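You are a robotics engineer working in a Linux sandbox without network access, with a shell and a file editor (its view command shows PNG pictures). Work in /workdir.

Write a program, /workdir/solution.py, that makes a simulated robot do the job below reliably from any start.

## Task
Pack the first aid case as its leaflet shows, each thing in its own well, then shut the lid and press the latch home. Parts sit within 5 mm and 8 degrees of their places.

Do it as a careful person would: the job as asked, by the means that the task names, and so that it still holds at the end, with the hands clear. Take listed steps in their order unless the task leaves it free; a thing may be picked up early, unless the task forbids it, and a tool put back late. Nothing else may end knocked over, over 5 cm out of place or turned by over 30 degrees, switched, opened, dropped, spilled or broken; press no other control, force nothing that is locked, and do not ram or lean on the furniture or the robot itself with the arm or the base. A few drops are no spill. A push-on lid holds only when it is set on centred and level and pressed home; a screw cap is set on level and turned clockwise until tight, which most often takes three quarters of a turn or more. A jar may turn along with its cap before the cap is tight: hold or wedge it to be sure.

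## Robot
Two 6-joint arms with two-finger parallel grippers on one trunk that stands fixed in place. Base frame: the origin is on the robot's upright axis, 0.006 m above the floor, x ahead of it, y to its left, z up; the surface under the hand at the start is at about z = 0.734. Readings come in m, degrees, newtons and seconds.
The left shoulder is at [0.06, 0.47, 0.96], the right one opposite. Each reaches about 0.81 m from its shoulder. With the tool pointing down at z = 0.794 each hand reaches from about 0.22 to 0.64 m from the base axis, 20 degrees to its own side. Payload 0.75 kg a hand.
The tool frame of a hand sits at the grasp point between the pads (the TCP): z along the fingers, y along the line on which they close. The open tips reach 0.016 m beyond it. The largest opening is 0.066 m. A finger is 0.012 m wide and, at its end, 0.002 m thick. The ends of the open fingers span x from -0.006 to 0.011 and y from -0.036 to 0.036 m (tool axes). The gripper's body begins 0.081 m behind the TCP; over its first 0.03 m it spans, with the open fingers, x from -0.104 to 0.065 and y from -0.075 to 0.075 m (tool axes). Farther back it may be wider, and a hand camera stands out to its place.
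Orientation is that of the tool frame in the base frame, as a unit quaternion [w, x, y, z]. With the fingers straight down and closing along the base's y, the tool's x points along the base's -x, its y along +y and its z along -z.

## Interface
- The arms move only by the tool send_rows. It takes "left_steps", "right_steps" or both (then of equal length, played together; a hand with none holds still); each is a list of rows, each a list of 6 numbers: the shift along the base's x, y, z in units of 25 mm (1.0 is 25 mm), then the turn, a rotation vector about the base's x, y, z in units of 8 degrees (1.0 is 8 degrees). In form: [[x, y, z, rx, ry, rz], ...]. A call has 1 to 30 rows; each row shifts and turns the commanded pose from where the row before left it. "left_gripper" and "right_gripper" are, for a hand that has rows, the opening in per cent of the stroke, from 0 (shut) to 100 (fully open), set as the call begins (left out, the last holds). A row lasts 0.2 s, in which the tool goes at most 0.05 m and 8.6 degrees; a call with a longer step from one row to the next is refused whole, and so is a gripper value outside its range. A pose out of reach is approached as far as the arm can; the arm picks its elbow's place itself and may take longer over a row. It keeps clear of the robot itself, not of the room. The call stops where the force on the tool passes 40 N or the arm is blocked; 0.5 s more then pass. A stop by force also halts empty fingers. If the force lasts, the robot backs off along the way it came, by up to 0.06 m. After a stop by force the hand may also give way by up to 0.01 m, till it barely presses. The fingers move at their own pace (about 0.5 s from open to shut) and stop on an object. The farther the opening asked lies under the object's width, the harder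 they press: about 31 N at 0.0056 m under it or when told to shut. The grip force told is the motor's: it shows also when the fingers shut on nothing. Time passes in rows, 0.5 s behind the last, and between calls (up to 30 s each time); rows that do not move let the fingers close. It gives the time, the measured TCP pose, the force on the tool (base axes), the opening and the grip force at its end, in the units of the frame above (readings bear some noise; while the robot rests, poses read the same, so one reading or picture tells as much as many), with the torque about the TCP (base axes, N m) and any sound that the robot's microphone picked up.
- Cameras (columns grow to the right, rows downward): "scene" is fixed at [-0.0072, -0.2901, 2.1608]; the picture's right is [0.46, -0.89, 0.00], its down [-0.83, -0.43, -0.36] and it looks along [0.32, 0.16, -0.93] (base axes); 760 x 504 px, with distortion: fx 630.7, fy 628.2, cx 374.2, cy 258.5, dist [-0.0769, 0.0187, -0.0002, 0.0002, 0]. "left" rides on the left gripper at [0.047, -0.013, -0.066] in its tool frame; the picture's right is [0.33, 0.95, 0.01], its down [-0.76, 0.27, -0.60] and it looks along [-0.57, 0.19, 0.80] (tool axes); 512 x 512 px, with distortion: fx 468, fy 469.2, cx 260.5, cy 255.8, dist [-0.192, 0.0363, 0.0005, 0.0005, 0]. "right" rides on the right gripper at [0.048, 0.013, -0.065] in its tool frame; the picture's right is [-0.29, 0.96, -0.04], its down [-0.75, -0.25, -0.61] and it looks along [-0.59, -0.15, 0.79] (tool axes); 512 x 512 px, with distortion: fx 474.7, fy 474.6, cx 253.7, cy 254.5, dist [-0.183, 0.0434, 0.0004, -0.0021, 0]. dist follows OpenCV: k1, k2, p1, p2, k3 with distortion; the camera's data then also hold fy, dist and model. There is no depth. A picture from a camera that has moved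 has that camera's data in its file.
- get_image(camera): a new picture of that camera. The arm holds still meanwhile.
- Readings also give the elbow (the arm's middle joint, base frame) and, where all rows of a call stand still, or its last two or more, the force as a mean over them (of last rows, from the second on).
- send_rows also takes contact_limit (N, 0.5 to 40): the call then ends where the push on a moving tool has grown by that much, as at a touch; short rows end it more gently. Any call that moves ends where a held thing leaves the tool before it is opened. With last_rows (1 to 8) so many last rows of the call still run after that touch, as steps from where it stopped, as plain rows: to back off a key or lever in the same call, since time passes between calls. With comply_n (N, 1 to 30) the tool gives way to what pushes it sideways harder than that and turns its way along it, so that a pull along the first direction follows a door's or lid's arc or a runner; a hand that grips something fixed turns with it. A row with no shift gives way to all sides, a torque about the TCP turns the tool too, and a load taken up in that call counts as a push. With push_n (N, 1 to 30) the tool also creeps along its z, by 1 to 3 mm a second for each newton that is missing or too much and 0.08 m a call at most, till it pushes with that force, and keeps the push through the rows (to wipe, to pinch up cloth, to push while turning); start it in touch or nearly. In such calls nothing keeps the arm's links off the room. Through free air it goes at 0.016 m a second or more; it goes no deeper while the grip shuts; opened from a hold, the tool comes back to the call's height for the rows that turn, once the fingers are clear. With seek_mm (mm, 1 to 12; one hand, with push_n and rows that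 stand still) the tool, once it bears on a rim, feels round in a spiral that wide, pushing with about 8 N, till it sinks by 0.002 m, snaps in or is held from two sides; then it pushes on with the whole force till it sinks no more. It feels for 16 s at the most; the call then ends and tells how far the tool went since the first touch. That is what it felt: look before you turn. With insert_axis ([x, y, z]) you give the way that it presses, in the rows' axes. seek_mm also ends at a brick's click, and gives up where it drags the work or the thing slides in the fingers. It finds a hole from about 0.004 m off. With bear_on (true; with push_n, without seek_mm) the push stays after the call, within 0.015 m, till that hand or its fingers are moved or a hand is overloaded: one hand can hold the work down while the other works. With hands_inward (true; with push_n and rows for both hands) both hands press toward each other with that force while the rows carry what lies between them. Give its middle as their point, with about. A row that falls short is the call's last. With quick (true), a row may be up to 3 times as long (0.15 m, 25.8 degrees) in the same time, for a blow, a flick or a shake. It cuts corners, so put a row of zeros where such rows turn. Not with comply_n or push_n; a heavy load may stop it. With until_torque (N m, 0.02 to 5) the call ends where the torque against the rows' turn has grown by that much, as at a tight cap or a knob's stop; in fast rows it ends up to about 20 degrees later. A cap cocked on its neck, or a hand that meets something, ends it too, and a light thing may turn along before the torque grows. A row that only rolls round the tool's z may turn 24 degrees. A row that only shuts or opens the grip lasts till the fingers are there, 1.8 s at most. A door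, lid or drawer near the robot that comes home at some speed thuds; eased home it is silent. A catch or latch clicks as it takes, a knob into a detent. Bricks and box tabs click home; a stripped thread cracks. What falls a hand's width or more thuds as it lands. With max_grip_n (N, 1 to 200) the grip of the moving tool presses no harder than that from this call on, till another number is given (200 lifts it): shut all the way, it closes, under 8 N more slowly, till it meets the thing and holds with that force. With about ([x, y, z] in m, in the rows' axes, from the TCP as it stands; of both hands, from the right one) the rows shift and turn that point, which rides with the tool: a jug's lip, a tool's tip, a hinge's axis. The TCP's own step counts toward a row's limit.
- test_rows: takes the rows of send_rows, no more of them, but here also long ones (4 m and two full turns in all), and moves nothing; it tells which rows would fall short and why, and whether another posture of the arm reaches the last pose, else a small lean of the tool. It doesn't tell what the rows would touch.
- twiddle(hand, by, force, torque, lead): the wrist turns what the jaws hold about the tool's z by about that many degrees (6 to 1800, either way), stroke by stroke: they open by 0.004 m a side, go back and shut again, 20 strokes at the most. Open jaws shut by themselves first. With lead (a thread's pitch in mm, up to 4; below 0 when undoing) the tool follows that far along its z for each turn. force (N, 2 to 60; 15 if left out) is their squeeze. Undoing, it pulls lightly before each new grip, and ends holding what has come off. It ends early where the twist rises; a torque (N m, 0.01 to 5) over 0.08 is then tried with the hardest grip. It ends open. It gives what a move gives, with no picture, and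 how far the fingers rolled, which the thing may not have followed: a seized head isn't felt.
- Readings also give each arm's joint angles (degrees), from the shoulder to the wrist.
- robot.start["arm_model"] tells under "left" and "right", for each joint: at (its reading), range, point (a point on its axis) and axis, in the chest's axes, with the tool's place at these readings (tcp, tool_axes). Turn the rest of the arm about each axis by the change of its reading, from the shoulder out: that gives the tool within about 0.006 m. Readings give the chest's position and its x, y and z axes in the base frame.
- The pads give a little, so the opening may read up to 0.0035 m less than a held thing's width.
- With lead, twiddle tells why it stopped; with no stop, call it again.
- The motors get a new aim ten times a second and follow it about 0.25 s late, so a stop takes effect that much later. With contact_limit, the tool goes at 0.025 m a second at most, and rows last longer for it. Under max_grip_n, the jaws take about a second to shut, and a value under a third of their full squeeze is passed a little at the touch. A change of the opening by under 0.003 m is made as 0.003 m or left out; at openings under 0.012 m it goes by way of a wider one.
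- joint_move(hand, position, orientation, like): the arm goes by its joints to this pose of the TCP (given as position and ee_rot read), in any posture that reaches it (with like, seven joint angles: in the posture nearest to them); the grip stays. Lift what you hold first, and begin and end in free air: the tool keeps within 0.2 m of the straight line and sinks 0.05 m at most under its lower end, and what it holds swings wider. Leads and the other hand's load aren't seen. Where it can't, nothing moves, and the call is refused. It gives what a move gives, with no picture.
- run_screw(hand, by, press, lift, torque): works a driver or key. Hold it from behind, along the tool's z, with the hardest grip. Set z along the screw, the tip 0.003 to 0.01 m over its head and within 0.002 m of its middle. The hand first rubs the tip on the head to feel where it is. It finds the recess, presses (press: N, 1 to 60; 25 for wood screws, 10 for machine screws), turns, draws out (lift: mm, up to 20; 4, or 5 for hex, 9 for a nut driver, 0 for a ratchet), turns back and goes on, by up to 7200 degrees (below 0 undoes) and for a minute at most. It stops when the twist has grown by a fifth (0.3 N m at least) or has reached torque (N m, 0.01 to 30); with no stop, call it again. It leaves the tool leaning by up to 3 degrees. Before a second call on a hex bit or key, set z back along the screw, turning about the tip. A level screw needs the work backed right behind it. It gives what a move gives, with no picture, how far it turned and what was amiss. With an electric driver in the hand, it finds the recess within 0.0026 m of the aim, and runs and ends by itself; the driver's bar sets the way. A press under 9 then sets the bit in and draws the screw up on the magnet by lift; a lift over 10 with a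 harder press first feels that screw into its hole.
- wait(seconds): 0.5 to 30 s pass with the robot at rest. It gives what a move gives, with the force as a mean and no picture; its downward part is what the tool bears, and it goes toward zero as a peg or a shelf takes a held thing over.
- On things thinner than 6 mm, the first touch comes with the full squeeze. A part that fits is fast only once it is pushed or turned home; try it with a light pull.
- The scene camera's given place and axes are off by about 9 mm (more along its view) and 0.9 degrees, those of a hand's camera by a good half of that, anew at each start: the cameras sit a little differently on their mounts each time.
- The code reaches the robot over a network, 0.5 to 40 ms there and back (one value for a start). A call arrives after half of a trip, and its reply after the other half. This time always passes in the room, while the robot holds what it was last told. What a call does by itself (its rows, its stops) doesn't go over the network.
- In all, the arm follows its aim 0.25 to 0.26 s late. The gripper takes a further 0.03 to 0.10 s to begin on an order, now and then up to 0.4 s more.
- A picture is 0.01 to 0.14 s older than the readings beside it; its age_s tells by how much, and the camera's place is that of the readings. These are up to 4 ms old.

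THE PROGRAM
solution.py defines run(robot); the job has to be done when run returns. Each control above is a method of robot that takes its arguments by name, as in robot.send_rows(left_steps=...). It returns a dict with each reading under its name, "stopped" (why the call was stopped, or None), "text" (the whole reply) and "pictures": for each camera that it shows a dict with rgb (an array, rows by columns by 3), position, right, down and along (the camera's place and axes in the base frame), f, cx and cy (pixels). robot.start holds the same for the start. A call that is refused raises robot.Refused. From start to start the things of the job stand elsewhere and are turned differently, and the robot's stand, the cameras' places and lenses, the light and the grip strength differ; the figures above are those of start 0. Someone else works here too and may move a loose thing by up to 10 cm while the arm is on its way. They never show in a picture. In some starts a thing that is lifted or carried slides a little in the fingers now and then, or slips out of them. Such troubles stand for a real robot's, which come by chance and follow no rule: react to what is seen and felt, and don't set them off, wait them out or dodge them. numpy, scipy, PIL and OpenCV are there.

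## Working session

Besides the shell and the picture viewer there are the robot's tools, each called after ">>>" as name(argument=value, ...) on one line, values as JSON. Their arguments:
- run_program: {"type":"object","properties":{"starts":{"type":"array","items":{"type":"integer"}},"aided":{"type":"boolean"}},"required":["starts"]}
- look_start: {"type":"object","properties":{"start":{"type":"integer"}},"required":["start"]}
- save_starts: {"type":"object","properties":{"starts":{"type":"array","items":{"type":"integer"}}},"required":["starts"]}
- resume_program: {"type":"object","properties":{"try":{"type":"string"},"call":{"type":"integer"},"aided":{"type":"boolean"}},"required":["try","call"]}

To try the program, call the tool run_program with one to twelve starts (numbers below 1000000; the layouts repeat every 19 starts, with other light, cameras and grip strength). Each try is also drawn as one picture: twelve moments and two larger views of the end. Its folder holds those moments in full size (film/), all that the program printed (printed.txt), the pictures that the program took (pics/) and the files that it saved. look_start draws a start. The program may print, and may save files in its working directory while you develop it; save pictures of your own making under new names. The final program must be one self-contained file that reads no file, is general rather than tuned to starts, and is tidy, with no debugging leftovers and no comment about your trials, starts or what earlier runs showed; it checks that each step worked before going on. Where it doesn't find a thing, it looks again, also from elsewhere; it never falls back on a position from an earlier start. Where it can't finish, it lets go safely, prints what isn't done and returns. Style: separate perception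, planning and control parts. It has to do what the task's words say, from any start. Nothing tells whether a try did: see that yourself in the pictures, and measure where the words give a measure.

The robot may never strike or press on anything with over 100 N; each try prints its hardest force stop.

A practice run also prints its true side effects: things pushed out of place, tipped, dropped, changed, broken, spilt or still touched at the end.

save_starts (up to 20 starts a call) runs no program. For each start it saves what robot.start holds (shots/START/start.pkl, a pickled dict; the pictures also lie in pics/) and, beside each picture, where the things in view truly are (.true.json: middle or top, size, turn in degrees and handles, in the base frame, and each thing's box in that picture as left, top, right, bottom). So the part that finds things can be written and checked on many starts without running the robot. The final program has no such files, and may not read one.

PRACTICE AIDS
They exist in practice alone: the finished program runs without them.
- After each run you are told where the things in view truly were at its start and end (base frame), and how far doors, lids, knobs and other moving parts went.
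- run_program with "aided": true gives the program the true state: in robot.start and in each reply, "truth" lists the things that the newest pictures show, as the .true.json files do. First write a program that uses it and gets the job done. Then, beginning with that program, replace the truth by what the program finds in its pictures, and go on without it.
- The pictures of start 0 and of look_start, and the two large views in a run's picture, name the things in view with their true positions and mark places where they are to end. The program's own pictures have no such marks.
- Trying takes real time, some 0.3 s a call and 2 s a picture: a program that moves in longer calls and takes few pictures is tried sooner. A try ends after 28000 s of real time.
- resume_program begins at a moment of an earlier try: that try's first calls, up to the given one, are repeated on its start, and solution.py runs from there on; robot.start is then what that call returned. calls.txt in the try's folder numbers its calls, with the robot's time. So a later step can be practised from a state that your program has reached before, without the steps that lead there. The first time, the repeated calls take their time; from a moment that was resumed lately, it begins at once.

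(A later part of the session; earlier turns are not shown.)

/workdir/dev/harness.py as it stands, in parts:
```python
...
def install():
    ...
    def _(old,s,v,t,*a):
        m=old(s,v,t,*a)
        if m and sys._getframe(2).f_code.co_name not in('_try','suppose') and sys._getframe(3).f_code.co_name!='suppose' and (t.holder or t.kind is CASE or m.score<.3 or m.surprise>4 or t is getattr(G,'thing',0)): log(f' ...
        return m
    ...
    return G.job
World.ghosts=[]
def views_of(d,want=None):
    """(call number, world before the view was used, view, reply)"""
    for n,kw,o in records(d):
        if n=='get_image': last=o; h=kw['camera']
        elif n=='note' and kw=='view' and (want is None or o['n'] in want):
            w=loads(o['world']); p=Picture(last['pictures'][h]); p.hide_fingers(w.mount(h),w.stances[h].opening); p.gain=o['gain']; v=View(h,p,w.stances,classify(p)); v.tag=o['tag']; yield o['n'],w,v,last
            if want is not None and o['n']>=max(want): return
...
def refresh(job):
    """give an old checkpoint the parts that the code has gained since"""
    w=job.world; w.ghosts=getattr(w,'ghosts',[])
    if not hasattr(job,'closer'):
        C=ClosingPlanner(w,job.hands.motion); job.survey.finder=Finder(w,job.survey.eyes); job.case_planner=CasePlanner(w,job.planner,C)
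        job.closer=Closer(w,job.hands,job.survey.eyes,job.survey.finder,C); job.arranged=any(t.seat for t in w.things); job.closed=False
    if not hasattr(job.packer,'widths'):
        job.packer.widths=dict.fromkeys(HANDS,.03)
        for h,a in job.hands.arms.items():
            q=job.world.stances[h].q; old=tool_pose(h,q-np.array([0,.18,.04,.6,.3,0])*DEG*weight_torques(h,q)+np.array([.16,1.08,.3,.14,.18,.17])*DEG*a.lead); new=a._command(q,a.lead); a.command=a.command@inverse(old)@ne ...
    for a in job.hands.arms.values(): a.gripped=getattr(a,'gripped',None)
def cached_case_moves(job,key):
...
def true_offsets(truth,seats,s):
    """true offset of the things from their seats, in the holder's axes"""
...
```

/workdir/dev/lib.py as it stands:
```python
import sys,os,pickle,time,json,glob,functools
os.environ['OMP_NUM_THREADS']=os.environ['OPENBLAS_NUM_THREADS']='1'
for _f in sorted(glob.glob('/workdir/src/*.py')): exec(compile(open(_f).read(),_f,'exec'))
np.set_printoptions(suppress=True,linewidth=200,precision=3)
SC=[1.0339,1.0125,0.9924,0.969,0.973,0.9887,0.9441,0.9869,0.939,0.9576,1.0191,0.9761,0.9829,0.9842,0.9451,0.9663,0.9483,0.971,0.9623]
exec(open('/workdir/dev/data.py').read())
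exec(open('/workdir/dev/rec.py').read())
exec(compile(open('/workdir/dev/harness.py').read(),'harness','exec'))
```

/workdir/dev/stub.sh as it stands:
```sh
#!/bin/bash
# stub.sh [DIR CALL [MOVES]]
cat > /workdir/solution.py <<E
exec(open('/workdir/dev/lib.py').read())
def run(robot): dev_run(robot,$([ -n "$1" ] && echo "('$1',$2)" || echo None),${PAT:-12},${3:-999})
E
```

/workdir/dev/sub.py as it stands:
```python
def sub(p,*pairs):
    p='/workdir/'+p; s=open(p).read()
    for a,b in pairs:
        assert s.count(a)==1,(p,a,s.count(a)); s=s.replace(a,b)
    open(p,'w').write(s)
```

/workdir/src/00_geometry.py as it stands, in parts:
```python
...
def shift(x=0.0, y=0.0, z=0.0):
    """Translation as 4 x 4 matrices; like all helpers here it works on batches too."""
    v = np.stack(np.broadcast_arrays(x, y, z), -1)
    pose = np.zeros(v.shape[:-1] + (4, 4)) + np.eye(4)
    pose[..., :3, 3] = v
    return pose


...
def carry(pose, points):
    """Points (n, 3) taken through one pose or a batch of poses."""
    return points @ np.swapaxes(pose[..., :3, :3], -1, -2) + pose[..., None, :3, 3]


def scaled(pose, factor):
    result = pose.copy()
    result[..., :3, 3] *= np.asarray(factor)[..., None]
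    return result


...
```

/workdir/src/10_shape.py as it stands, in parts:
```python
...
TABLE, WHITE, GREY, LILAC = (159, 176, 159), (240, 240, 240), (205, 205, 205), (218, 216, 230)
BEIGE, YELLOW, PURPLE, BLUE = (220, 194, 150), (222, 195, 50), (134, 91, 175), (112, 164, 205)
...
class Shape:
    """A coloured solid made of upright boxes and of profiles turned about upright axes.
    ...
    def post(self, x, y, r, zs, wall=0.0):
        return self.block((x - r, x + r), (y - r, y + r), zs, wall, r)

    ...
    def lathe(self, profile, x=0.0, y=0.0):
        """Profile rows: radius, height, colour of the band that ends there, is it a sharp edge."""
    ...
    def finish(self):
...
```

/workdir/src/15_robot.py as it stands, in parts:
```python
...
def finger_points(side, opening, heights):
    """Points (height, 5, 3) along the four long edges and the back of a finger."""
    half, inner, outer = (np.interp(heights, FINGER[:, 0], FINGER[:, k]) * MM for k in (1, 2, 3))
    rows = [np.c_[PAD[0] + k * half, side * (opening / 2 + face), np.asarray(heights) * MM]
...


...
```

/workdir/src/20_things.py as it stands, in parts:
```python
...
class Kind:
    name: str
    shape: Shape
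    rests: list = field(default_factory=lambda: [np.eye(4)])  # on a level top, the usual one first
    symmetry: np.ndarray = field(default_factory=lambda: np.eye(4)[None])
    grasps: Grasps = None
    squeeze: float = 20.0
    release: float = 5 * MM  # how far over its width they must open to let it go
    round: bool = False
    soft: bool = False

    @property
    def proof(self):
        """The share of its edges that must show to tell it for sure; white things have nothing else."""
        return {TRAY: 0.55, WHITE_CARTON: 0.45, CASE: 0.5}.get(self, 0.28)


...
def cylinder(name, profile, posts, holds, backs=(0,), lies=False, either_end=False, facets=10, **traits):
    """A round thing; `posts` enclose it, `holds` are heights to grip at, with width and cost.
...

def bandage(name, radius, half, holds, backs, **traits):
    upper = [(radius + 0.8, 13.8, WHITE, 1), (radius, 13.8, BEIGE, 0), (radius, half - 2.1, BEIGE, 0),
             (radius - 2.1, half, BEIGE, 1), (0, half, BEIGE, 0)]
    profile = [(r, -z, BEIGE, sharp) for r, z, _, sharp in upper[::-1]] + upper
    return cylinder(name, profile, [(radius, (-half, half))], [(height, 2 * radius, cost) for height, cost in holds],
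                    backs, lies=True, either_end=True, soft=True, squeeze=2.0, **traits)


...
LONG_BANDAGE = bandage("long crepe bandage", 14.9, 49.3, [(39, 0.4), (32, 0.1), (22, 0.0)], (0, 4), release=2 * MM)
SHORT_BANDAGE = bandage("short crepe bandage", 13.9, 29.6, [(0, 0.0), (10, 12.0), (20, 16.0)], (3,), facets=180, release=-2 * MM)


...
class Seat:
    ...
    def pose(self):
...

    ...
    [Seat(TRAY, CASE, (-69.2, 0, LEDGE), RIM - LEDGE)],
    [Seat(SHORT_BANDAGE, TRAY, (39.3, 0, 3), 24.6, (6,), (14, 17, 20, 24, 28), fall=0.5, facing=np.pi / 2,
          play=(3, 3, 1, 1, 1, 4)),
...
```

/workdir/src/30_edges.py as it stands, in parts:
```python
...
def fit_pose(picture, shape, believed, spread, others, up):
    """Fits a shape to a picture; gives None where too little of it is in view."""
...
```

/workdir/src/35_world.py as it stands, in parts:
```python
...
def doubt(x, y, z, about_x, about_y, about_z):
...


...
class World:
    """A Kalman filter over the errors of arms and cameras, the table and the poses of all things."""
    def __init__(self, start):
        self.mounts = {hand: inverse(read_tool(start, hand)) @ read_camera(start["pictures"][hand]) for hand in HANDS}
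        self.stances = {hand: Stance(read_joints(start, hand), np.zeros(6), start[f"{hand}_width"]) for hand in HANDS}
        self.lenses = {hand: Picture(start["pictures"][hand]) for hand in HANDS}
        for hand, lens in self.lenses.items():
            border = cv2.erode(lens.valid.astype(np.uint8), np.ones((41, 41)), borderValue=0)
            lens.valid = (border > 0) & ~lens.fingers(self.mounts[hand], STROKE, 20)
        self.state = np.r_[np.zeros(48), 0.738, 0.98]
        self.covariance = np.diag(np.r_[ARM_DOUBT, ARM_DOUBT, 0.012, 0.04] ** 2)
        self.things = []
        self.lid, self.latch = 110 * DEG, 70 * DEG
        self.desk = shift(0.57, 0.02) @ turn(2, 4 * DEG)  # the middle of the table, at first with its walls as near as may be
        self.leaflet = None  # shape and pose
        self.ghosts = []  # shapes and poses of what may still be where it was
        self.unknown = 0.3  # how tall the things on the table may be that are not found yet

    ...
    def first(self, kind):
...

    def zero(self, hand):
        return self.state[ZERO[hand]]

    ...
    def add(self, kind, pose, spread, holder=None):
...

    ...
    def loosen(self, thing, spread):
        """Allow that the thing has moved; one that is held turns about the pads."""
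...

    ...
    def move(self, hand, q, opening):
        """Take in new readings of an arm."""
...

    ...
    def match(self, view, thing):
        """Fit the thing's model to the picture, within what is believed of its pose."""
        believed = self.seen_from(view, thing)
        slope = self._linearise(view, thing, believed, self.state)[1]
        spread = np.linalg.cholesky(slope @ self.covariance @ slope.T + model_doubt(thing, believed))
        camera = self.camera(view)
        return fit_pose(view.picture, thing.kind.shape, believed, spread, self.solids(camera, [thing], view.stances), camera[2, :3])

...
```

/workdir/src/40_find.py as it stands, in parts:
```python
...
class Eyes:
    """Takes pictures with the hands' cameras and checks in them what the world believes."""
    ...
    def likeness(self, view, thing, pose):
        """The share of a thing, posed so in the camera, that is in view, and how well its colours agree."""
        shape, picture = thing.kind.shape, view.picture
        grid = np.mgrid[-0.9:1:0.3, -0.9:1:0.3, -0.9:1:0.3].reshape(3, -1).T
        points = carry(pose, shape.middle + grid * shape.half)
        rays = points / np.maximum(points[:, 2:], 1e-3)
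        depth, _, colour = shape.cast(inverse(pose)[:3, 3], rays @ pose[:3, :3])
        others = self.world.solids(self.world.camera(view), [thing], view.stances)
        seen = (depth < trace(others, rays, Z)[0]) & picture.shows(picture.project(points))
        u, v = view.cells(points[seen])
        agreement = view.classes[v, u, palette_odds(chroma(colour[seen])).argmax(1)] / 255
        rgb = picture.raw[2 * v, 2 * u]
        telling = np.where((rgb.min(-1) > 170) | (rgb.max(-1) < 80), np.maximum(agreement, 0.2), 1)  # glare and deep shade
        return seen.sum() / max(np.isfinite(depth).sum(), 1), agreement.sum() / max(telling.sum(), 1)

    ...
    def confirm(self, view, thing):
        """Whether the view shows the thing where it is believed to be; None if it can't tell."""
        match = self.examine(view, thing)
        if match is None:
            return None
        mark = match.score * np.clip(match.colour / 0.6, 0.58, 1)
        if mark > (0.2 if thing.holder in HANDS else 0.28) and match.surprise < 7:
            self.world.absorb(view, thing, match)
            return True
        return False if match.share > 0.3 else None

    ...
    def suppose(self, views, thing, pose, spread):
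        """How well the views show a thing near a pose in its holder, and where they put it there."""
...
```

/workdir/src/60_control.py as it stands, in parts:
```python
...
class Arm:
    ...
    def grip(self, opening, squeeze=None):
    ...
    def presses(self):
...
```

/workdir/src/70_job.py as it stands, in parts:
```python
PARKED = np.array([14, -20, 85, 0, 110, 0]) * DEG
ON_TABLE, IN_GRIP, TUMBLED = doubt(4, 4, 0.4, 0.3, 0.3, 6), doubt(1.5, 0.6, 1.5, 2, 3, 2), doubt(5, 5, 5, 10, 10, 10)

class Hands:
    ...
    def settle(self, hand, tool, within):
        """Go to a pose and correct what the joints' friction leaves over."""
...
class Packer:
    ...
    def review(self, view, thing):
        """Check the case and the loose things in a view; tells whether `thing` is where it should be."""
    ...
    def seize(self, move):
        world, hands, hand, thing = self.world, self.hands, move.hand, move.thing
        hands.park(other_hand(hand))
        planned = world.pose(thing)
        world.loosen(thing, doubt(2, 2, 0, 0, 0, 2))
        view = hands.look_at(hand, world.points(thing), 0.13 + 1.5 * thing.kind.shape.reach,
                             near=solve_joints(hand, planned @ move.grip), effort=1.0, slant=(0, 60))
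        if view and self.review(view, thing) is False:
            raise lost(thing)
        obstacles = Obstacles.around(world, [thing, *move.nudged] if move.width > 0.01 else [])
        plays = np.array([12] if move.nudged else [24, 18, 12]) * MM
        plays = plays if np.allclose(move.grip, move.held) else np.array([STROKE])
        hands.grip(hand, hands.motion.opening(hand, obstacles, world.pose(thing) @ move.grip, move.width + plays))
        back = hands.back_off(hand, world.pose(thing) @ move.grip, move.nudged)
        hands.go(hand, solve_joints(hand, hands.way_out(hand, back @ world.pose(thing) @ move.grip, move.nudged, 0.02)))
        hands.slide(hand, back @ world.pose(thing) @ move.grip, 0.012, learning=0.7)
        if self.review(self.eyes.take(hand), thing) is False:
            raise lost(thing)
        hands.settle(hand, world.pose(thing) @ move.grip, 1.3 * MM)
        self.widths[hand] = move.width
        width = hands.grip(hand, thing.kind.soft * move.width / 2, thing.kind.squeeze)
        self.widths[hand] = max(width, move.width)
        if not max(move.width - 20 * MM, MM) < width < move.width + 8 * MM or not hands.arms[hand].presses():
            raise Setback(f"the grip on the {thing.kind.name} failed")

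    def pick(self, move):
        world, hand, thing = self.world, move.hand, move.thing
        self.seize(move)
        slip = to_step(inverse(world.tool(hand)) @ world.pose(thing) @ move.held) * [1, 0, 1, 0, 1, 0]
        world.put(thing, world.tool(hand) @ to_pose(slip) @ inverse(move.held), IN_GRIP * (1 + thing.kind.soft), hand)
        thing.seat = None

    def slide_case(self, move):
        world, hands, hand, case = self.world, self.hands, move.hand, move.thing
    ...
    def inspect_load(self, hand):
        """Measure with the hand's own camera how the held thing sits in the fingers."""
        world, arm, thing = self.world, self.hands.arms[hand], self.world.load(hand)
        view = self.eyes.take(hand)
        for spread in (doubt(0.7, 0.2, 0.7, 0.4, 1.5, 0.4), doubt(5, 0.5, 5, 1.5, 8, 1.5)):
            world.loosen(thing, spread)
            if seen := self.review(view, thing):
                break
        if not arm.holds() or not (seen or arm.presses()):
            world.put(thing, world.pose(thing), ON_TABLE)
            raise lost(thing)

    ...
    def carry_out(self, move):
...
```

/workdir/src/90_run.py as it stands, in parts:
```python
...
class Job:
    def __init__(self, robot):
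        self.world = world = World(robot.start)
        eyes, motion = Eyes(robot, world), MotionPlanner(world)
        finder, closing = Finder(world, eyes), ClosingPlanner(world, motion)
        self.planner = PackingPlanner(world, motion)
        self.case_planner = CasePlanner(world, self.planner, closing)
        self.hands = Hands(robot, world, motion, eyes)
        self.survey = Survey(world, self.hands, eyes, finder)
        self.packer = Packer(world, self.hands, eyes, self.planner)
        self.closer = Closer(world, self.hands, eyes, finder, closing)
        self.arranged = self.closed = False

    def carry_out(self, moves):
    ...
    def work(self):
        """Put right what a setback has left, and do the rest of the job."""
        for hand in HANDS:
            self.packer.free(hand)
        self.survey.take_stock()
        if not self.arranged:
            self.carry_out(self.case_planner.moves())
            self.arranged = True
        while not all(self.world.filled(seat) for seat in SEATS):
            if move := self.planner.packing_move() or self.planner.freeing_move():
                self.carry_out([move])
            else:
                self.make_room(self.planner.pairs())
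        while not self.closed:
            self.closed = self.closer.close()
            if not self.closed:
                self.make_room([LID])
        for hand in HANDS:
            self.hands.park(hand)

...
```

```bash
cd /workdir && cat > /tmp/e.py <<'E'
exec(open('dev/sub.py').read())
sub('src/20_things.py',
("release=-2 * MM","release=-5 * MM"),("(14, 17, 20, 24, 28), fall=0.5","(9, 12, 15, 18, 22, 26), fall=0.35"))
sub('src/70_job.py',
('''        hands.settle(hand, world.pose(thing) @ move.grip, 1.3 * MM)
''','''        tool = world.pose(thing) @ move.grip
        tips = [carry(tool, finger_points(side, world.stances[hand].opening, [16])) for side in (-1, 1)]
        hands.settle(hand, shift(z=max(world.table + 3 * MM - np.array(tips)[..., 2].min(), 0)) @ tool, 1.3 * MM)
'''),
("hands.grip(hand, thing.kind.soft * move.width / 2, thing.kind.squeeze)","hands.grip(hand, 0.0, thing.kind.squeeze)"),
("if not max(move.width - 20 * MM, MM) < width < move.width + 8 * MM or not hands.arms[hand].presses():",
 "if not max(move.width - (27 if thing.kind.soft else 20) * MM, MM) < width < move.width + 8 * MM:"))
sub('src/60_control.py',("> 0.35","> 0.7"))
sub('src/90_run.py',
('''        if not self.arranged:
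            self.carry_out(self.case_planner.moves())
            self.arranged = True
''','''        while self.arrangements:
            moves = self.case_planner.moves()
            self.carry_out(moves)
            self.arrangements = (self.arrangements - 1) * bool(moves)
'''),
('''        self.arranged = self.closed = False
''','''        self.arrangements = 2  # how often the case may still be slid before the packing begins
        self.closed = False
'''))
sub('dev/harness.py',("    for a in job.hands.arms.values(): a.gripped","    job.arrangements=getattr(job,'arrangements',2*(not getattr(job,'arranged',0)))\n    for a in job.hands.arms.values(): a.gripped"),
("not in('_try','suppose')","not in('_try','suppose','mark')"))
E
python3 /tmp/e.py; grep -B22 "SETBACK the lift" runs/043_start204/log.txt | cut -c1-140 | grep -v "  case\|  reel\|  short"; grep -B6 "SETBACK the short" runs/043_start204/log.txt | cut -c1-140
```

```text
[477] DONE anti l seat c0 [1.2 0.1 -0.1 / 0.1] TRUE anti 1,-1,-1/0 ''
[477] MOVE tray r seat c3 grip (-0.8 -0.0 24.0 | -178.5 0.0 23.5) cpu 174
[480] PIC r pick seize
[480]    tray sc 0.75 col 0.98 sh 0.98 n 600 sur 1.4
[481]  grip r 26.3 -> 26.7 0.0 
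[482]  move r seize by -53.1 24.8 -154.2 miss 1.3 0.7 1.1 | -0.1 -0.3 -0.0 F [1. 1. 5.] w 0.0267  
[483]  move r seize by -1.3 -0.7 -21.1 miss 0.5 -0.1 1.8 | -0.0 -0.3 0.1 F [ 4. -1.  5.] w 0.0267  
[484] PIC r pick seize
[484]    tray sc 0.62 col 0.95 sh 0.23 n 177 sur 1.2
[485]  move r settle by -0.8 -12.6 -24.1 miss -0.2 -0.1 -0.8 | 0.0 0.0 0.0 F [-16.   4.   3.] w 0.0267  
[486]  grip r 0.0 -> 1.9 23.9 
[487]  move r withdraw by -0.0 15.0 26.0 miss -0.7 -0.7 -1.4 | -0.1 0.4 -0.3 F [15. -4. -7.] w 0.0019  
[488] PIC r place inspect_load
[488]    tray sc 0.65 col 1.00 sh 0.08 n 54 sur 1.8
[488]  load shift (0.2 -0.3 -2.2 | 0.6 -3.5 0.1)
[490]  move r place by -37.7 471.7 89.2 miss 0.4 -0.2 4.1 | 0.3 -0.1 0.2 F [4. 3. 6.] w 0.0019  
[491] PIC r measure_load inspect_load
[491]    tray sc 0.15 col 1.00 sh 0.08 n 48 sur 1.4
[491]    tray sc 0.25 col 0.99 sh 0.11 n 90 sur 3.3
[491]  load shift (-4.7 0.2 11.4 | -1.1 -16.4 -0.3)
[491]  witness shift 0.0 0.0 0.0 | 0.0 0.0 0.0
[491] DONE tray r seat c3 [-9.7 -4.3 49.7 / 16.8] TRUE tray 5,-6,50/4! Setback('the lift out tray sits badly in the fingers')
[491] SETBACK the lift out tray sits badly in the fingers ['carry_out', 'place']
[581]  grip r 38.2 -> 37.8 0.0 
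[582]  move r seize by 7.3 -7.6 -85.3 miss 1.3 0.3 3.1 | 0.1 -0.2 -0.0 F [6. 0. 4.] w 0.0378  
[583]  move r seize by -1.3 -0.3 -23.1 miss -1.1 0.4 2.9 | -0.0 -0.1 -0.1 F [ 2. -0.  4.] w 0.0378  
[584] PIC r pick seize
[584]    short sc 0.26 col 0.87 sh 0.85 n 105 sur 1.4
[584] DONE short r seat c13 [5.6 372.5 -62.0 / 13.5] TRUE short 8,372,-64/14! Setback('the short crepe bandage is not where it should be')
[584] SETBACK the short crepe bandage is not where it should be ['carry_out', 'pick', 'seize']
```

```bash
cd /workdir && sed -n '/def lathe/,/def finish/p;/def edges_from/,/^def /p' src/10_shape.py | head -70; cat > /tmp/a.py <<'E'
exec(open('/workdir/dev/lib.py').read())
seat=STEPS[5][0]
def dent(r,z,half=29.6,R=13.9):
    upper=[(r+.5,13.8,WHITE,1),(r,13.8,BEIGE,0),(R,z,BEIGE,0),(R-2.1,half,BEIGE,1),(0,half,BEIGE,0)]
    return Shape(2.).lathe([(r,-z,BEIGE,s) for r,z,_,s in upper[::-1]]+upper).post(0,0,13.9,(-half,half)).finish()
S=[SHORT_BANDAGE.shape,dent(10,27.5),dent(11,27.5),dent(10,29,31),dent(11,29,31),dent(10,30,32,14.5),dent(11,30,32,14.5)]
for d,calls in (('037_start198',[499,501,503,505]),('042_start198',[641]),('043_start200',[519]),('043_start201',[537]),('043_start202',[611]),('043_start203',[537]),('043_start204',[630])):
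  for n,w,v,_ in views_of(d,calls):
    t=w.first(SHORT_BANDAGE); E=Eyes(None,w); E.confirm(v,w.first(CASE)); E.confirm(v,t.holder); ideal=scaled(seat.pose,w.scale); o=[]
    for s in S:
        SHORT_BANDAGE.shape=s; a,p=E.suppose([v],t,ideal,doubt(*seat.play)); o.append(f'{a:.2f} {(p-ideal)[0,3]*1e3:+.0f}{(p-ideal)[1,3]*1e3:+.0f}')
    SHORT_BANDAGE.shape=S[0]; print(d,n,*o,true_offsets(_['truth'],[seat],int(d[9:])) if 'truth' in _ else '',sep=' | ')
E
python3 /tmp/a.py 2>&1 | head -20
```

```text
    def lathe(self, profile, x=0.0, y=0.0):
        """Profile rows: radius, height, colour of the band that ends there, is it a sharp edge."""
        for (r0, z0, *_), (r1, z1, colour, _) in zip(profile, profile[1:]):
            band = np.r_[np.array([x, y, r0, z0, r1, z1]) * MM, colour]
            self.bands = np.vstack([self.bands, band])
        for r, z, _, sharp in profile:
            if sharp:
                self.circle(x, y, r, z)
        return self

    def finish(self):
    def edges_from(self, eye):
        """The sharp edges and the outlines of the round parts, as seen from `eye`."""
        found = [self.edges]
        for x, y, r0, z0, r1, z1 in self.bands[:, :6]:
            count = int(round(np.hypot(r1 - r0, z1 - z0) / (self.spacing * MM)))
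            if z1 - z0 < MM or count == 0:
                continue
            slope = (r1 - r0) / (z1 - z0)
            cosine = (r0 + slope * (eye[2] - z0)) / max(np.hypot(eye[0] - x, eye[1] - y), 1e-9)
            if abs(cosine) >= 1:
                continue
            for a in heading(eye - [x, y, 0]) + np.array([-1, 1]) * np.arccos(cosine):
                ends = np.array([[x + r * np.cos(a), y + r * np.sin(a), z]
                                 for r, z in ((r0, z0), (r1, z1))])
                points = ends[0] + (ends[1] - ends[0]) * (np.arange(count)[:, None] + 0.5) / count
                found.append(np.c_[points, np.tile(unit(ends[1] - ends[0]), (count, 1))])
        return np.vstack(found)

    def cast(self, eye, rays):
        """First hit of each ray: its parameter (inf for a miss), the normal and the colour."""
        depth, normal, colour = np.full(len(rays), np.inf), np.zeros_like(rays), np.zeros_like(rays)
        for table, hits in ((self.boxes, self._cast_boxes), (self.bands, self._cast_bands)):
            if len(table) and len(rays):
                t, n, c = hits(eye, rays)
                first = t < depth
                depth[first], normal[first], colour[first] = t[first], n[first], c[first]
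        return depth, normal, colour

    def _cast_boxes(self, eye, rays):
        slowness = 1 / np.where(np.abs(rays) < 1e-9, 1e-9, rays).T[:, :, None]
        low = (self.boxes[:, :3] - eye).T[:, None, :] * slowness
        high = (self.boxes[:, 3:6] - eye).T[:, None, :] * slowness
        entry = np.minimum(low, high)
        t = entry.max(0)
        t[(t > np.maximum(low, high).min(0)) | (t < 0)] = np.inf
        every, first = np.arange(len(rays)), t.argmin(1)
        normal = -np.sign(rays) * np.eye(3)[entry[:, every, first].argmax(0)]
        return t[every, first], normal, self.boxes[first, 6:]

    def _cast_bands(self, eye, rays):
        x, y, r0, z0, r1, z1 = self.bands[:, :6].T
        dx, dy, dz = rays.T[:, :, None]
        ex, ey, ez = eye[0] - x, eye[1] - y, eye[2] - z0
        rise, flare = z1 - z0, r1 - r0
        reach = r0 * rise + flare * ez
        a = rise ** 2 * (dx * dx + dy * dy) - (flare * dz) ** 2
        b = rise ** 2 * (ex * dx + ey * dy) - reach * flare * dz
        c = rise ** 2 * (ex * ex + ey * ey) - reach ** 2
        a = np.where(np.abs(a) < 1e-18, 1e-18, a)
        square = np.where(rise == 0, 0, b * b - a * c)
        root = np.sqrt(np.maximum(square, 0))
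        best = np.full(a.shape, np.inf)
        for t in ((-b - root) / a, (-b + root) / a):
            radius = np.sqrt((ex + t * dx) ** 2 + (ey + t * dy) ** 2)
            part = np.where(rise == 0, (radius - r0) / np.where(flare == 0, 1, flare),
                            (ez + t * dz) / np.where(rise == 0, 1, rise))
            best = np.where((square >= 0) & (t > 0) & (t < best) & (part >= 0) & (part <= 1), t, best)
        first = best.argmin(1)
        t = best[np.arange(len(rays)), first]
037_start198 | 499 | 0.25 +2+4 | 0.36 -2+4 | 0.26 -4+4 | 0.37 -2+3 | 0.38 -4-1 | 0.37 -2+2 | 0.36 -1+2 | ['short -3,-1,0/9!']
037_start198 | 501 | 0.37 +2-1 | 0.46 -3+0 | 0.43 -2+1 | 0.46 -3+2 | 0.45 -3+2 | 0.46 -4+2 | 0.44 -3+2 | ['short -3,-1,0/9!']
037_start198 | 503 | 0.36 -3-0 | 0.41 -2-1 | 0.41 -1-1 | 0.38 -2+3 | 0.32 -5+2 | 0.37 -2+2 | 0.31 -5+2 | ['short -3,-1,0/9!']
037_start198 | 505 | 0.37 -2-0 | 0.40 -4-0 | 0.44 -3-0 | 0.39 -4-2 | 0.42 -3-2 | 0.27 -2+2 | 0.36 -3+2 | ['short -3,-1,0/9!']
042_start198 | 641 | 0.32 -5-2 | 0.39 -3-2 | 0.40 -3-2 | 0.35 -2-3 | 0.31 -6+2 | 0.35 -3+1 | 0.32 -1+1 | ['short -3,-1,0/6']
043_start200 | 519 | 0.38 +5-1 | 0.43 +1-1 | 0.42 +1-1 | 0.43 +0-2 | 0.40 +1-2 | 0.30 +0+2 | 0.29 +1+2 | ['short 1,-1,0/3']
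043_start201 | 537 | 0.41 -6+1 | 0.42 -2+1 | 0.43 -3+1 | 0.42 -2+0 | 0.39 -3+3 | 0.39 -2+2 | 0.37 -3+2 | ['short -1,1,-0/2']
043_start202 | 611 | 0.35 +6+2 | 0.41 +2+1 | 0.39 +2+1 | 0.41 +2-0 | 0.40 +3+0 | 0.38 +2-1 | 0.36 +2+0 | ['short 1,1,-0/3']
043_start203 | 537 | 0.36 -1+4 | 0.45 +2+4 | 0.43 +3+4 | 0.45 +2+5 | 0.43 +3+5 | 0.40 +2+6 | 0.39 +4+6 | ['short 2,4,1/4!']
043_start204 | 630 | 0.40 +4-1 | 0.44 +3-1 | 0.44 +4-1 | 0.43 +3-2 | 0.40 +4-2 | 0.39 +3-3 | 0.36 +4-3 | ['short 3,-2,0/0']
```

```bash
cd /workdir && cat > /tmp/e.py <<'E'
exec(open('dev/sub.py').read())
sub('src/20_things.py',
('''def bandage(name, radius, half, holds, backs, **traits):
    upper = [(radius + 0.8, 13.8, WHITE, 1), (radius, 13.8, BEIGE, 0), (radius, half - 2.1, BEIGE, 0),
             (radius - 2.1, half, BEIGE, 1), (0, half, BEIGE, 0)]
    profile = [(r, -z, BEIGE, sharp) for r, z, _, sharp in upper[::-1]] + upper
    return cylinder(name, profile, [(radius, (-half, half))], [(height, 2 * radius, cost) for height, cost in holds],
                    backs, lies=True, either_end=True, soft=True, squeeze=2.0, **traits)
''','''def roll_profile(waist, radius, half):
    upper = [(waist + 0.8, 13.8, WHITE, 1), (waist, 13.8, BEIGE, 0), (radius, half - 2.1, BEIGE, 0),
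             (radius - 2.1, half, BEIGE, 1), (0, half, BEIGE, 0)]
    return [(r, -z, BEIGE, sharp) for r, z, _, sharp in upper[::-1]] + upper


def bandage(name, radius, half, holds, backs, **traits):
    return cylinder(name, roll_profile(radius, radius, half), [(radius, (-half, half))],
                    [(height, 2 * radius, cost) for height, cost in holds],
                    backs, lies=True, either_end=True, soft=True, squeeze=2.0, **traits)
'''),
("facets=180, release=-5 * MM)","facets=180,\n                        release=-5 * MM, dented=Shape(2.0).lathe(roll_profile(9.8, 13.9, 29.6)).post(0, 0, 13.9, (-29.6, 29.6)).finish())"),
('''    soft: bool = False
''','''    soft: bool = False
    dented: Shape = None  # how it looks once it has been gripped
'''))
sub('src/35_world.py',
('''        self.unknown = 0.3''','''        self.gripped = set()  # the kinds of things that have been in the jaws
        self.unknown = 0.3'''),
('''    def zero(self, hand):''','''    def looks(self, kind):
        return kind.dented if kind.dented and kind in self.gripped else kind.shape

    def zero(self, hand):'''),
("fit_pose(view.picture, thing.kind.shape,","fit_pose(view.picture, self.looks(thing.kind),"))
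sub('src/40_find.py',
("shape, picture = thing.kind.shape, view.picture","shape, picture = self.world.looks(thing.kind), view.picture"),
("(0.2 if thing.holder in HANDS else 0.28)","(0.2 if thing.holder in HANDS or thing.kind.soft else 0.28)"))
sub('src/70_job.py',
('''        thing.seat = None

''','''        world.gripped.add(thing.kind)
        thing.seat = None

'''),
('''        for spread in (doubt(0.7, 0.2, 0.7, 0.4, 1.5, 0.4), doubt(5, 0.5, 5, 1.5, 8, 1.5)):
            world.loosen(thing, spread)
            if seen := self.review(view, thing):
                break
''','''        world.loosen(thing, doubt(0.7, 0.2, 0.7, 0.4, 1.5, 0.4))
        if not (seen := self.review(view, thing)):
            world.loosen(thing, SLIPPED)
            if seen := self.eyes.confirm(view, thing):
                world.loosen(thing, SLIPPED)
'''),
('''ON_TABLE, IN_GRIP, TUMBLED = doubt(4, 4, 0.4, 0.3, 0.3, 6), doubt(1.5, 0.6, 1.5, 2, 3, 2), doubt(5, 5, 5, 10, 10, 10)''',
'''ON_TABLE, TUMBLED = doubt(4, 4, 0.4, 0.3, 0.3, 6), doubt(5, 5, 5, 10, 10, 10)
IN_GRIP, SLIPPED = doubt(1.5, 0.6, 1.5, 2, 3, 2), doubt(5, 0.5, 5, 1.5, 8, 1.5)'''))
sub('dev/harness.py',("World.ghosts=[]","World.ghosts=[]; World.gripped=set()"))
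E
python3 /tmp/e.py; dev/stub.sh; python3 -c "exec(open('dev/lib.py').read())"
```

```text
(no output)
```

>>> run_program(starts=[205,206,207,208,218,213], aided=true)

```text
start 205: the program ran to its end; ended at 1624 s after 680 calls; force stops 0; side effects: none; picture: runs/044_start205/film.png
truly, at the start (base frame, m): first aid case middle [0.558, -0.021, 0.786], turned -80.0 degrees; white dressing carton middle [0.398, -0.338, 0.757], turned 99.0 degrees; purple lozenge carton middle [0.33, -0.03, 0.764], turned -13.0 degrees; yellow plaster carton middle [0.516, 0.164, 0.777], turned 126.0 degrees; small saline bottle middle [0.512, 0.406, 0.797], turned -160.0 degrees; small antiseptic bottle middle [0.358, 0.326, 0.797], turned -73.0 degrees; red balm pot middle [0.486, -0.292, 0.762], turned -32.0 degrees; long crepe bandage middle [0.594, 0.322, 0.754]; long crepe bandage middle [0.41, 0.068, 0.754]; long crepe bandage middle [0.43, 0.37, 0.754]; lift out tray middle [0.368, -0.194, 0.754], turned -109.0 degrees; short crepe bandage middle [0.425, 0.272, 0.752]; plaster tape reel middle [0.446, -0.501, 0.753], turned -155.0 degrees; plaster tape reel middle [0.604, -0.292, 0.753], turned -92.0 degrees; case lid middle [0.692, 0.003, 0.904], turned to 110.0 degrees (shut 0.0, open 110.0); green latch middle [0.706, 0.006, 0.999], turned to 70.0 degrees (shut 0.0, open 80.0)
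truly, at the end (base frame, m): first aid case middle [0.386, -0.025, 0.786], turned -92.0 degrees; white dressing carton middle [0.386, 0.063, 0.763], turned -91.0 degrees; yellow plaster carton middle [0.382, -0.081, 0.783], turned -91.0 degrees; small saline bottle middle [0.417, -0.127, 0.802], turned 101.0 degrees; small antiseptic bottle middle [0.341, -0.124, 0.802], turned 113.0 degrees; red balm pot middle [0.352, 0.012, 0.767], turned -67.0 degrees; long crepe bandage middle [0.383, -0.041, 0.792]; long crepe bandage middle [0.431, -0.043, 0.792]; long crepe bandage middle [0.333, -0.041, 0.793]; lift out tray middle [0.384, 0.041, 0.816], turned -92.0 degrees; short crepe bandage middle [0.384, 0.001, 0.818]; plaster tape reel middle [0.422, 0.058, 0.819], turned 23.0 degrees; plaster tape reel middle [0.35, 0.06, 0.819], turned -40.0 degrees
truly, parts that move: case lid turns from 0 (shut) to 110 (open) degrees: 110 at the start, -0 to 110 on the way, -0 at the end; green latch turns from 0 (shut) to 80 (open) degrees: 70 at the start, -0 to 77.9 on the way, -0 at the end; green case handle turns from 0 (shut) to 90 (open) degrees: 0 at the start, 0 to 0.1 on the way, -0 at the end
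DONE 680 308

start 206: the program ran to its end; ended at 1814 s after 753 calls; force stops 0; side effects: none; picture: runs/044_start206/film.png
truly, at the start (base frame, m): first aid case middle [0.515, -0.041, 0.783], turned 4.0 degrees; white dressing carton middle [0.355, -0.528, 0.755], turned 4.0 degrees; purple lozenge carton middle [0.268, -0.502, 0.761], turned 180.0 degrees; yellow plaster carton middle [0.469, 0.212, 0.774], turned 108.0 degrees; small saline bottle middle [0.493, 0.135, 0.793], turned 74.0 degrees; small antiseptic bottle middle [0.639, 0.375, 0.793], turned 161.0 degrees; red balm pot middle [0.68, 0.171, 0.759], turned -15.0 degrees; long crepe bandage middle [0.325, 0.137, 0.751]; long crepe bandage middle [0.608, 0.257, 0.751]; long crepe bandage middle [0.503, 0.354, 0.751]; lift out tray middle [0.359, -0.284, 0.751], turned -8.0 degrees; short crepe bandage middle [0.378, 0.276, 0.749]; plaster tape reel middle [0.456, -0.333, 0.75], turned -41.0 degrees; plaster tape reel middle [0.533, -0.405, 0.75], turned 86.0 degrees; green latch middle [0.504, 0.106, 0.992], turned to 70.0 degrees (shut 0.0, open 80.0); case lid middle [0.505, 0.093, 0.898], turned to 110.0 degrees (shut 0.0, open 110.0)
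truly, at the end (base frame, m): first aid case middle [0.404, -0.045, 0.783], turned -20.0 degrees; white dressing carton middle [0.32, -0.018, 0.76], turned 159.0 degrees; purple lozenge carton middle [0.38, -0.006, 0.766], turned 160.0 degrees; yellow plaster carton middle [0.453, -0.065, 0.779], turned 160.0 degrees; small saline bottle middle [0.507, -0.045, 0.798], turned 169.0 degrees; small antiseptic bottle middle [0.481, -0.116, 0.798], turned 179.0 degrees; long crepe bandage middle [0.417, -0.052, 0.789]; long crepe bandage middle [0.401, -0.098, 0.789]; long crepe bandage middle [0.434, -0.007, 0.789]; lift out tray middle [0.339, -0.026, 0.812], turned -20.0 degrees; short crepe bandage middle [0.376, -0.038, 0.814]; plaster tape reel middle [0.334, 0.014, 0.815], turned -176.0 degrees; plaster tape reel middle [0.309, -0.052, 0.815], turned 108.0 degrees
truly, parts that move: green latch turns from 0 (shut) to 80 (open) degrees: 70 at the start, -0 to 70 on the way, -0 at the end; case lid turns from 0 (shut) to 110 (open) degrees: 110 at the start, -0 to 110 on the way, -0 at the end; green case handle turns from 0 (shut) to 90 (open) degrees: 0 at the start, 0 to 0 on the way, -0 at the end
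564:something is in the hand's way@['place', 'settle'] | 607:something is in the hand's way@['place', 'settle'] | DONE | short -2,2,26/7! | short -1,2,32/4! 753 324

start 207: the program ran to its end; ended at 614 s after 210 calls; force stops 0; side effects: none; picture: runs/044_start207/film.png
truly, at the start (base frame, m): first aid case middle [0.594, -0.108, 0.782], turned 79.0 degrees; white dressing carton middle [0.414, -0.571, 0.753], turned -86.0 degrees; purple lozenge carton middle [0.383, 0.096, 0.759], turned -96.0 degrees; yellow plaster carton middle [0.596, 0.107, 0.773], turned 174.0 degrees; small saline bottle middle [0.428, 0.307, 0.792], turned 21.0 degrees; small antiseptic bottle middle [0.441, 0.247, 0.792], turned -160.0 degrees; red balm pot middle [0.305, -0.231, 0.757], turned 71.0 degrees; long crepe bandage middle [0.519, 0.361, 0.749]; long crepe bandage middle [0.461, 0.147, 0.749]; long crepe bandage middle [0.641, 0.299, 0.749]; lift out tray middle [0.344, -0.391, 0.749], turned -144.0 degrees; short crepe bandage middle [0.326, -0.067, 0.747]; plaster tape reel middle [0.427, -0.272, 0.748], turned -171.0 degrees; plaster tape reel middle [0.36, 0.37, 0.748], turned -74.0 degrees; green latch middle [0.446, -0.079, 0.996], turned to 70.0 degrees (shut 0.0, open 80.0); case lid middle [0.459, -0.081, 0.899], turned to 110.0 degrees (shut 0.0, open 110.0)
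truly, at the end (base frame, m): first aid case middle [0.594, -0.108, 0.782], turned 79.0 degrees; white dressing carton middle [0.58, -0.195, 0.758], turned -101.0 degrees; purple lozenge carton middle [0.557, -0.136, 0.765], turned -102.0 degrees; yellow plaster carton middle [0.596, 0.107, 0.773], turned 174.0 degrees; small saline bottle middle [0.428, 0.307, 0.792], turned 21.0 degrees; small antiseptic bottle middle [0.441, 0.247, 0.792], turned -160.0 degrees; red balm pot middle [0.623, -0.149, 0.762], turned -136.0 degrees; long crepe bandage middle [0.519, 0.361, 0.749]; long crepe bandage middle [0.461, 0.147, 0.749]; long crepe bandage middle [0.641, 0.299, 0.749]; lift out tray middle [0.344, -0.391, 0.749], turned -144.0 degrees; short crepe bandage middle [0.326, -0.067, 0.747]; plaster tape reel middle [0.427, -0.272, 0.748], turned -171.0 degrees; plaster tape reel middle [0.36, 0.37, 0.748], turned -74.0 degrees; case lid middle [0.459, -0.081, 0.899], turned to 110.0 degrees (shut 0.0, open 110.0); green case handle middle [0.454, -0.079, 0.872], turned to 0.0 degrees (shut 0.0, open 90.0)
truly, parts that move: green latch turns from 0 (shut) to 80 (open) degrees: 70 at the start, 70 to 70 on the way, 70 at the end; case lid turns from 0 (shut) to 110 (open) degrees: 110 at the start, 110 to 110 on the way, 110 at the end; green case handle turns from 0 (shut) to 90 (open) degrees: 0 at the start, 0 to 0 on the way, 0 at the end
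157:the purple lozenge carton is not where it should b@['carry_out', 'verify_seat'] | 210:no hand can get at the next piece of work@[] | 210:no hand can get at the next piece of work@[] | 210:no hand can get at the next piece of work@[] | purpl 1,-3,31/10! 210 249

start 208: the program ran to its end; ended at 1360 s after 562 calls; force stops 0; side effects: none; picture: runs/044_start208/film.png
truly, at the start (base frame, m): first aid case middle [0.466, -0.052, 0.778], turned -89.0 degrees; white dressing carton middle [0.612, -0.419, 0.749], turned -4.0 degrees; purple lozenge carton middle [0.556, 0.37, 0.756], turned 92.0 degrees; yellow plaster carton middle [0.571, 0.299, 0.769], turned -43.0 degrees; small saline bottle middle [0.603, 0.1, 0.789], turned 48.0 degrees; small antiseptic bottle middle [0.606, 0.17, 0.789], turned 26.0 degrees; red balm pot middle [0.395, -0.308, 0.754], turned -22.0 degrees; long crepe bandage middle [0.479, 0.178, 0.746]; long crepe bandage middle [0.294, 0.239, 0.746]; long crepe bandage middle [0.353, 0.166, 0.746]; lift out tray middle [0.474, -0.49, 0.745], turned 120.0 degrees; short crepe bandage middle [0.601, -0.231, 0.744]; plaster tape reel middle [0.28, 0.311, 0.745], turned 113.0 degrees; plaster tape reel middle [0.604, -0.167, 0.745], turned 110.0 degrees; green latch middle [0.616, -0.049, 0.99], turned to 70.0 degrees (shut 0.0, open 80.0); case lid middle [0.602, -0.049, 0.895], turned to 110.0 degrees (shut 0.0, open 110.0)
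truly, at the end (base frame, m): first aid case middle [0.392, -0.054, 0.778], turned -89.0 degrees; yellow plaster carton middle [0.389, -0.11, 0.774], turned -89.0 degrees; small saline bottle middle [0.429, -0.153, 0.794], turned 64.0 degrees; small antiseptic bottle middle [0.352, -0.154, 0.794], turned 9.0 degrees; long crepe bandage middle [0.439, -0.07, 0.784]; long crepe bandage middle [0.34, -0.07, 0.784]; long crepe bandage middle [0.389, -0.07, 0.784]; lift out tray middle [0.389, 0.013, 0.808], turned -89.0 degrees; short crepe bandage middle [0.386, -0.027, 0.809]; plaster tape reel middle [0.424, 0.033, 0.811], turned -34.0 degrees; plaster tape reel middle [0.352, 0.03, 0.811], turned 25.0 degrees
truly, parts that move: green latch turns from 0 (shut) to 80 (open) degrees: 70 at the start, -0 to 70 on the way, -0 at the end; case lid turns from 0 (shut) to 110 (open) degrees: 110 at the start, -0 to 110 on the way, -0 at the end; green case handle turns from 0 (shut) to 90 (open) degrees: 0 at the start, 0 to 0.1 on the way, -0 at the end
DONE 562 259

start 218: the program ran to its end; ended at 1728 s after 707 calls; force stops 0; side effects: none; picture: runs/044_start218/film.png
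truly, at the start (base frame, m): first aid case middle [0.383, -0.036, 0.788], turned -84.0 degrees; white dressing carton middle [0.446, -0.48, 0.76], turned -93.0 degrees; purple lozenge carton middle [0.532, 0.147, 0.766], turned -60.0 degrees; yellow plaster carton middle [0.45, 0.154, 0.779], turned 7.0 degrees; small saline bottle middle [0.357, 0.341, 0.799], turned 20.0 degrees; small antiseptic bottle middle [0.308, 0.277, 0.799], turned -43.0 degrees; red balm pot middle [0.601, -0.239, 0.764], turned -158.0 degrees; long crepe bandage middle [0.54, 0.38, 0.756]; long crepe bandage middle [0.447, 0.335, 0.756]; long crepe bandage middle [0.646, 0.239, 0.756]; lift out tray middle [0.383, -0.276, 0.756], turned -81.0 degrees; short crepe bandage middle [0.624, -0.052, 0.754]; plaster tape reel middle [0.359, 0.166, 0.755], turned 178.0 degrees; plaster tape reel middle [0.567, -0.475, 0.755], turned 95.0 degrees; green latch middle [0.531, -0.02, 1.0], turned to 70.0 degrees (shut 0.0, open 80.0); case lid middle [0.518, -0.021, 0.905], turned to 110.0 degrees (shut 0.0, open 110.0)
truly, at the end (base frame, m): first aid case middle [0.383, 0.077, 0.788], turned -61.0 degrees; white dressing carton middle [0.339, 0.154, 0.765], turned 119.0 degrees; yellow plaster carton middle [0.409, 0.028, 0.785], turned 119.0 degrees; small saline bottle middle [0.463, 0.008, 0.804], turned 167.0 degrees; small antiseptic bottle middle [0.397, -0.029, 0.804], turned 135.0 degrees; red balm pot middle [0.335, 0.091, 0.769], turned -89.0 degrees; long crepe bandage middle [0.432, 0.085, 0.794]; long crepe bandage middle [0.347, 0.038, 0.794]; long crepe bandage middle [0.389, 0.061, 0.794]; lift out tray middle [0.352, 0.132, 0.824], turned -61.0 degrees; short crepe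 bandage middle [0.37, 0.104, 0.83]; plaster tape reel middle [0.374, 0.167, 0.825], turned -124.0 degrees; plaster tape reel middle [0.311, 0.133, 0.825], turned 70.0 degrees
truly, parts that move: green latch turns from 0 (shut) to 80 (open) degrees: 70 at the start, -0 to 70 on the way, -0 at the end; case lid turns from 0 (shut) to 110 (open) degrees: 110 at the start, -0 to 110 on the way, -0 at the end; green case handle turns from 0 (shut) to 90 (open) degrees: 0 at the start, 0 to 0.1 on the way, -0 at the end
128:the plaster tape reel is not where it should be@['pick', 'seize'] | DONE | tray 5,-1,7/7! | short -6,3,11/4! | reel -1,1,5/7! | reel -1,2,5/7! 707 362

start 213: the program ran to its end; ended at 1906 s after 768 calls; force stops 0; side effects: none; picture: runs/044_start213/film.png
truly, at the start (base frame, m): first aid case middle [0.541, 0.026, 0.791], turned 31.0 degrees; white dressing carton middle [0.384, -0.484, 0.762], turned -38.0 degrees; purple lozenge carton middle [0.574, -0.18, 0.769], turned 24.0 degrees; yellow plaster carton middle [0.701, 0.265, 0.782], turned 159.0 degrees; small saline bottle middle [0.324, -0.093, 0.802], turned -4.0 degrees; small antiseptic bottle middle [0.362, 0.365, 0.802], turned -36.0 degrees; red balm pot middle [0.351, 0.011, 0.766], turned -167.0 degrees; long crepe bandage middle [0.436, 0.247, 0.759]; long crepe bandage middle [0.558, 0.361, 0.759]; long crepe bandage middle [0.299, 0.143, 0.759]; lift out tray middle [0.365, -0.288, 0.758], turned -2.0 degrees; short crepe bandage middle [0.552, -0.308, 0.757]; plaster tape reel middle [0.507, -0.503, 0.758], turned -165.0 degrees; plaster tape reel middle [0.481, 0.398, 0.758], turned 123.0 degrees; green latch middle [0.463, 0.156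, 1.006], turned to 70.0 degrees (shut 0.0, open 80.0); case lid middle [0.47, 0.144, 0.91], turned to 110.0 degrees (shut 0.0, open 110.0)
truly, at the end (base frame, m): first aid case middle [0.399, -0.003, 0.791], turned 6.0 degrees; yellow plaster carton middle [0.454, 0.002, 0.788], turned 7.0 degrees; small saline bottle middle [0.495, 0.045, 0.807], turned 99.0 degrees; small antiseptic bottle middle [0.505, -0.033, 0.807], turned 74.0 degrees; long crepe bandage middle [0.421, -0.054, 0.798]; long crepe bandage middle [0.41, 0.046, 0.798]; long crepe bandage middle [0.414, -0.005, 0.797]; lift out tray middle [0.332, -0.014, 0.821], turned 6.0 degrees; short crepe bandage middle [0.372, -0.007, 0.823]; plaster tape reel middle [0.309, 0.021, 0.825], turned 76.0 degrees; plaster tape reel middle [0.317, -0.052, 0.825], turned -14.0 degrees
truly, parts that move: green latch turns from 0 (shut) to 80 (open) degrees: 70 at the start, -0 to 70 on the way, -0 at the end; case lid turns from 0 (shut) to 110 (open) degrees: 110 at the start, -0 to 110 on the way, -0 at the end; green case handle turns from 0 (shut) to 90 (open) degrees: 0 at the start, 0 to 0.1 on the way, -0 at the end
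184:stopped in row 4 (left hand): the held thing left @['follow', '_send'] | DONE 768 496
```

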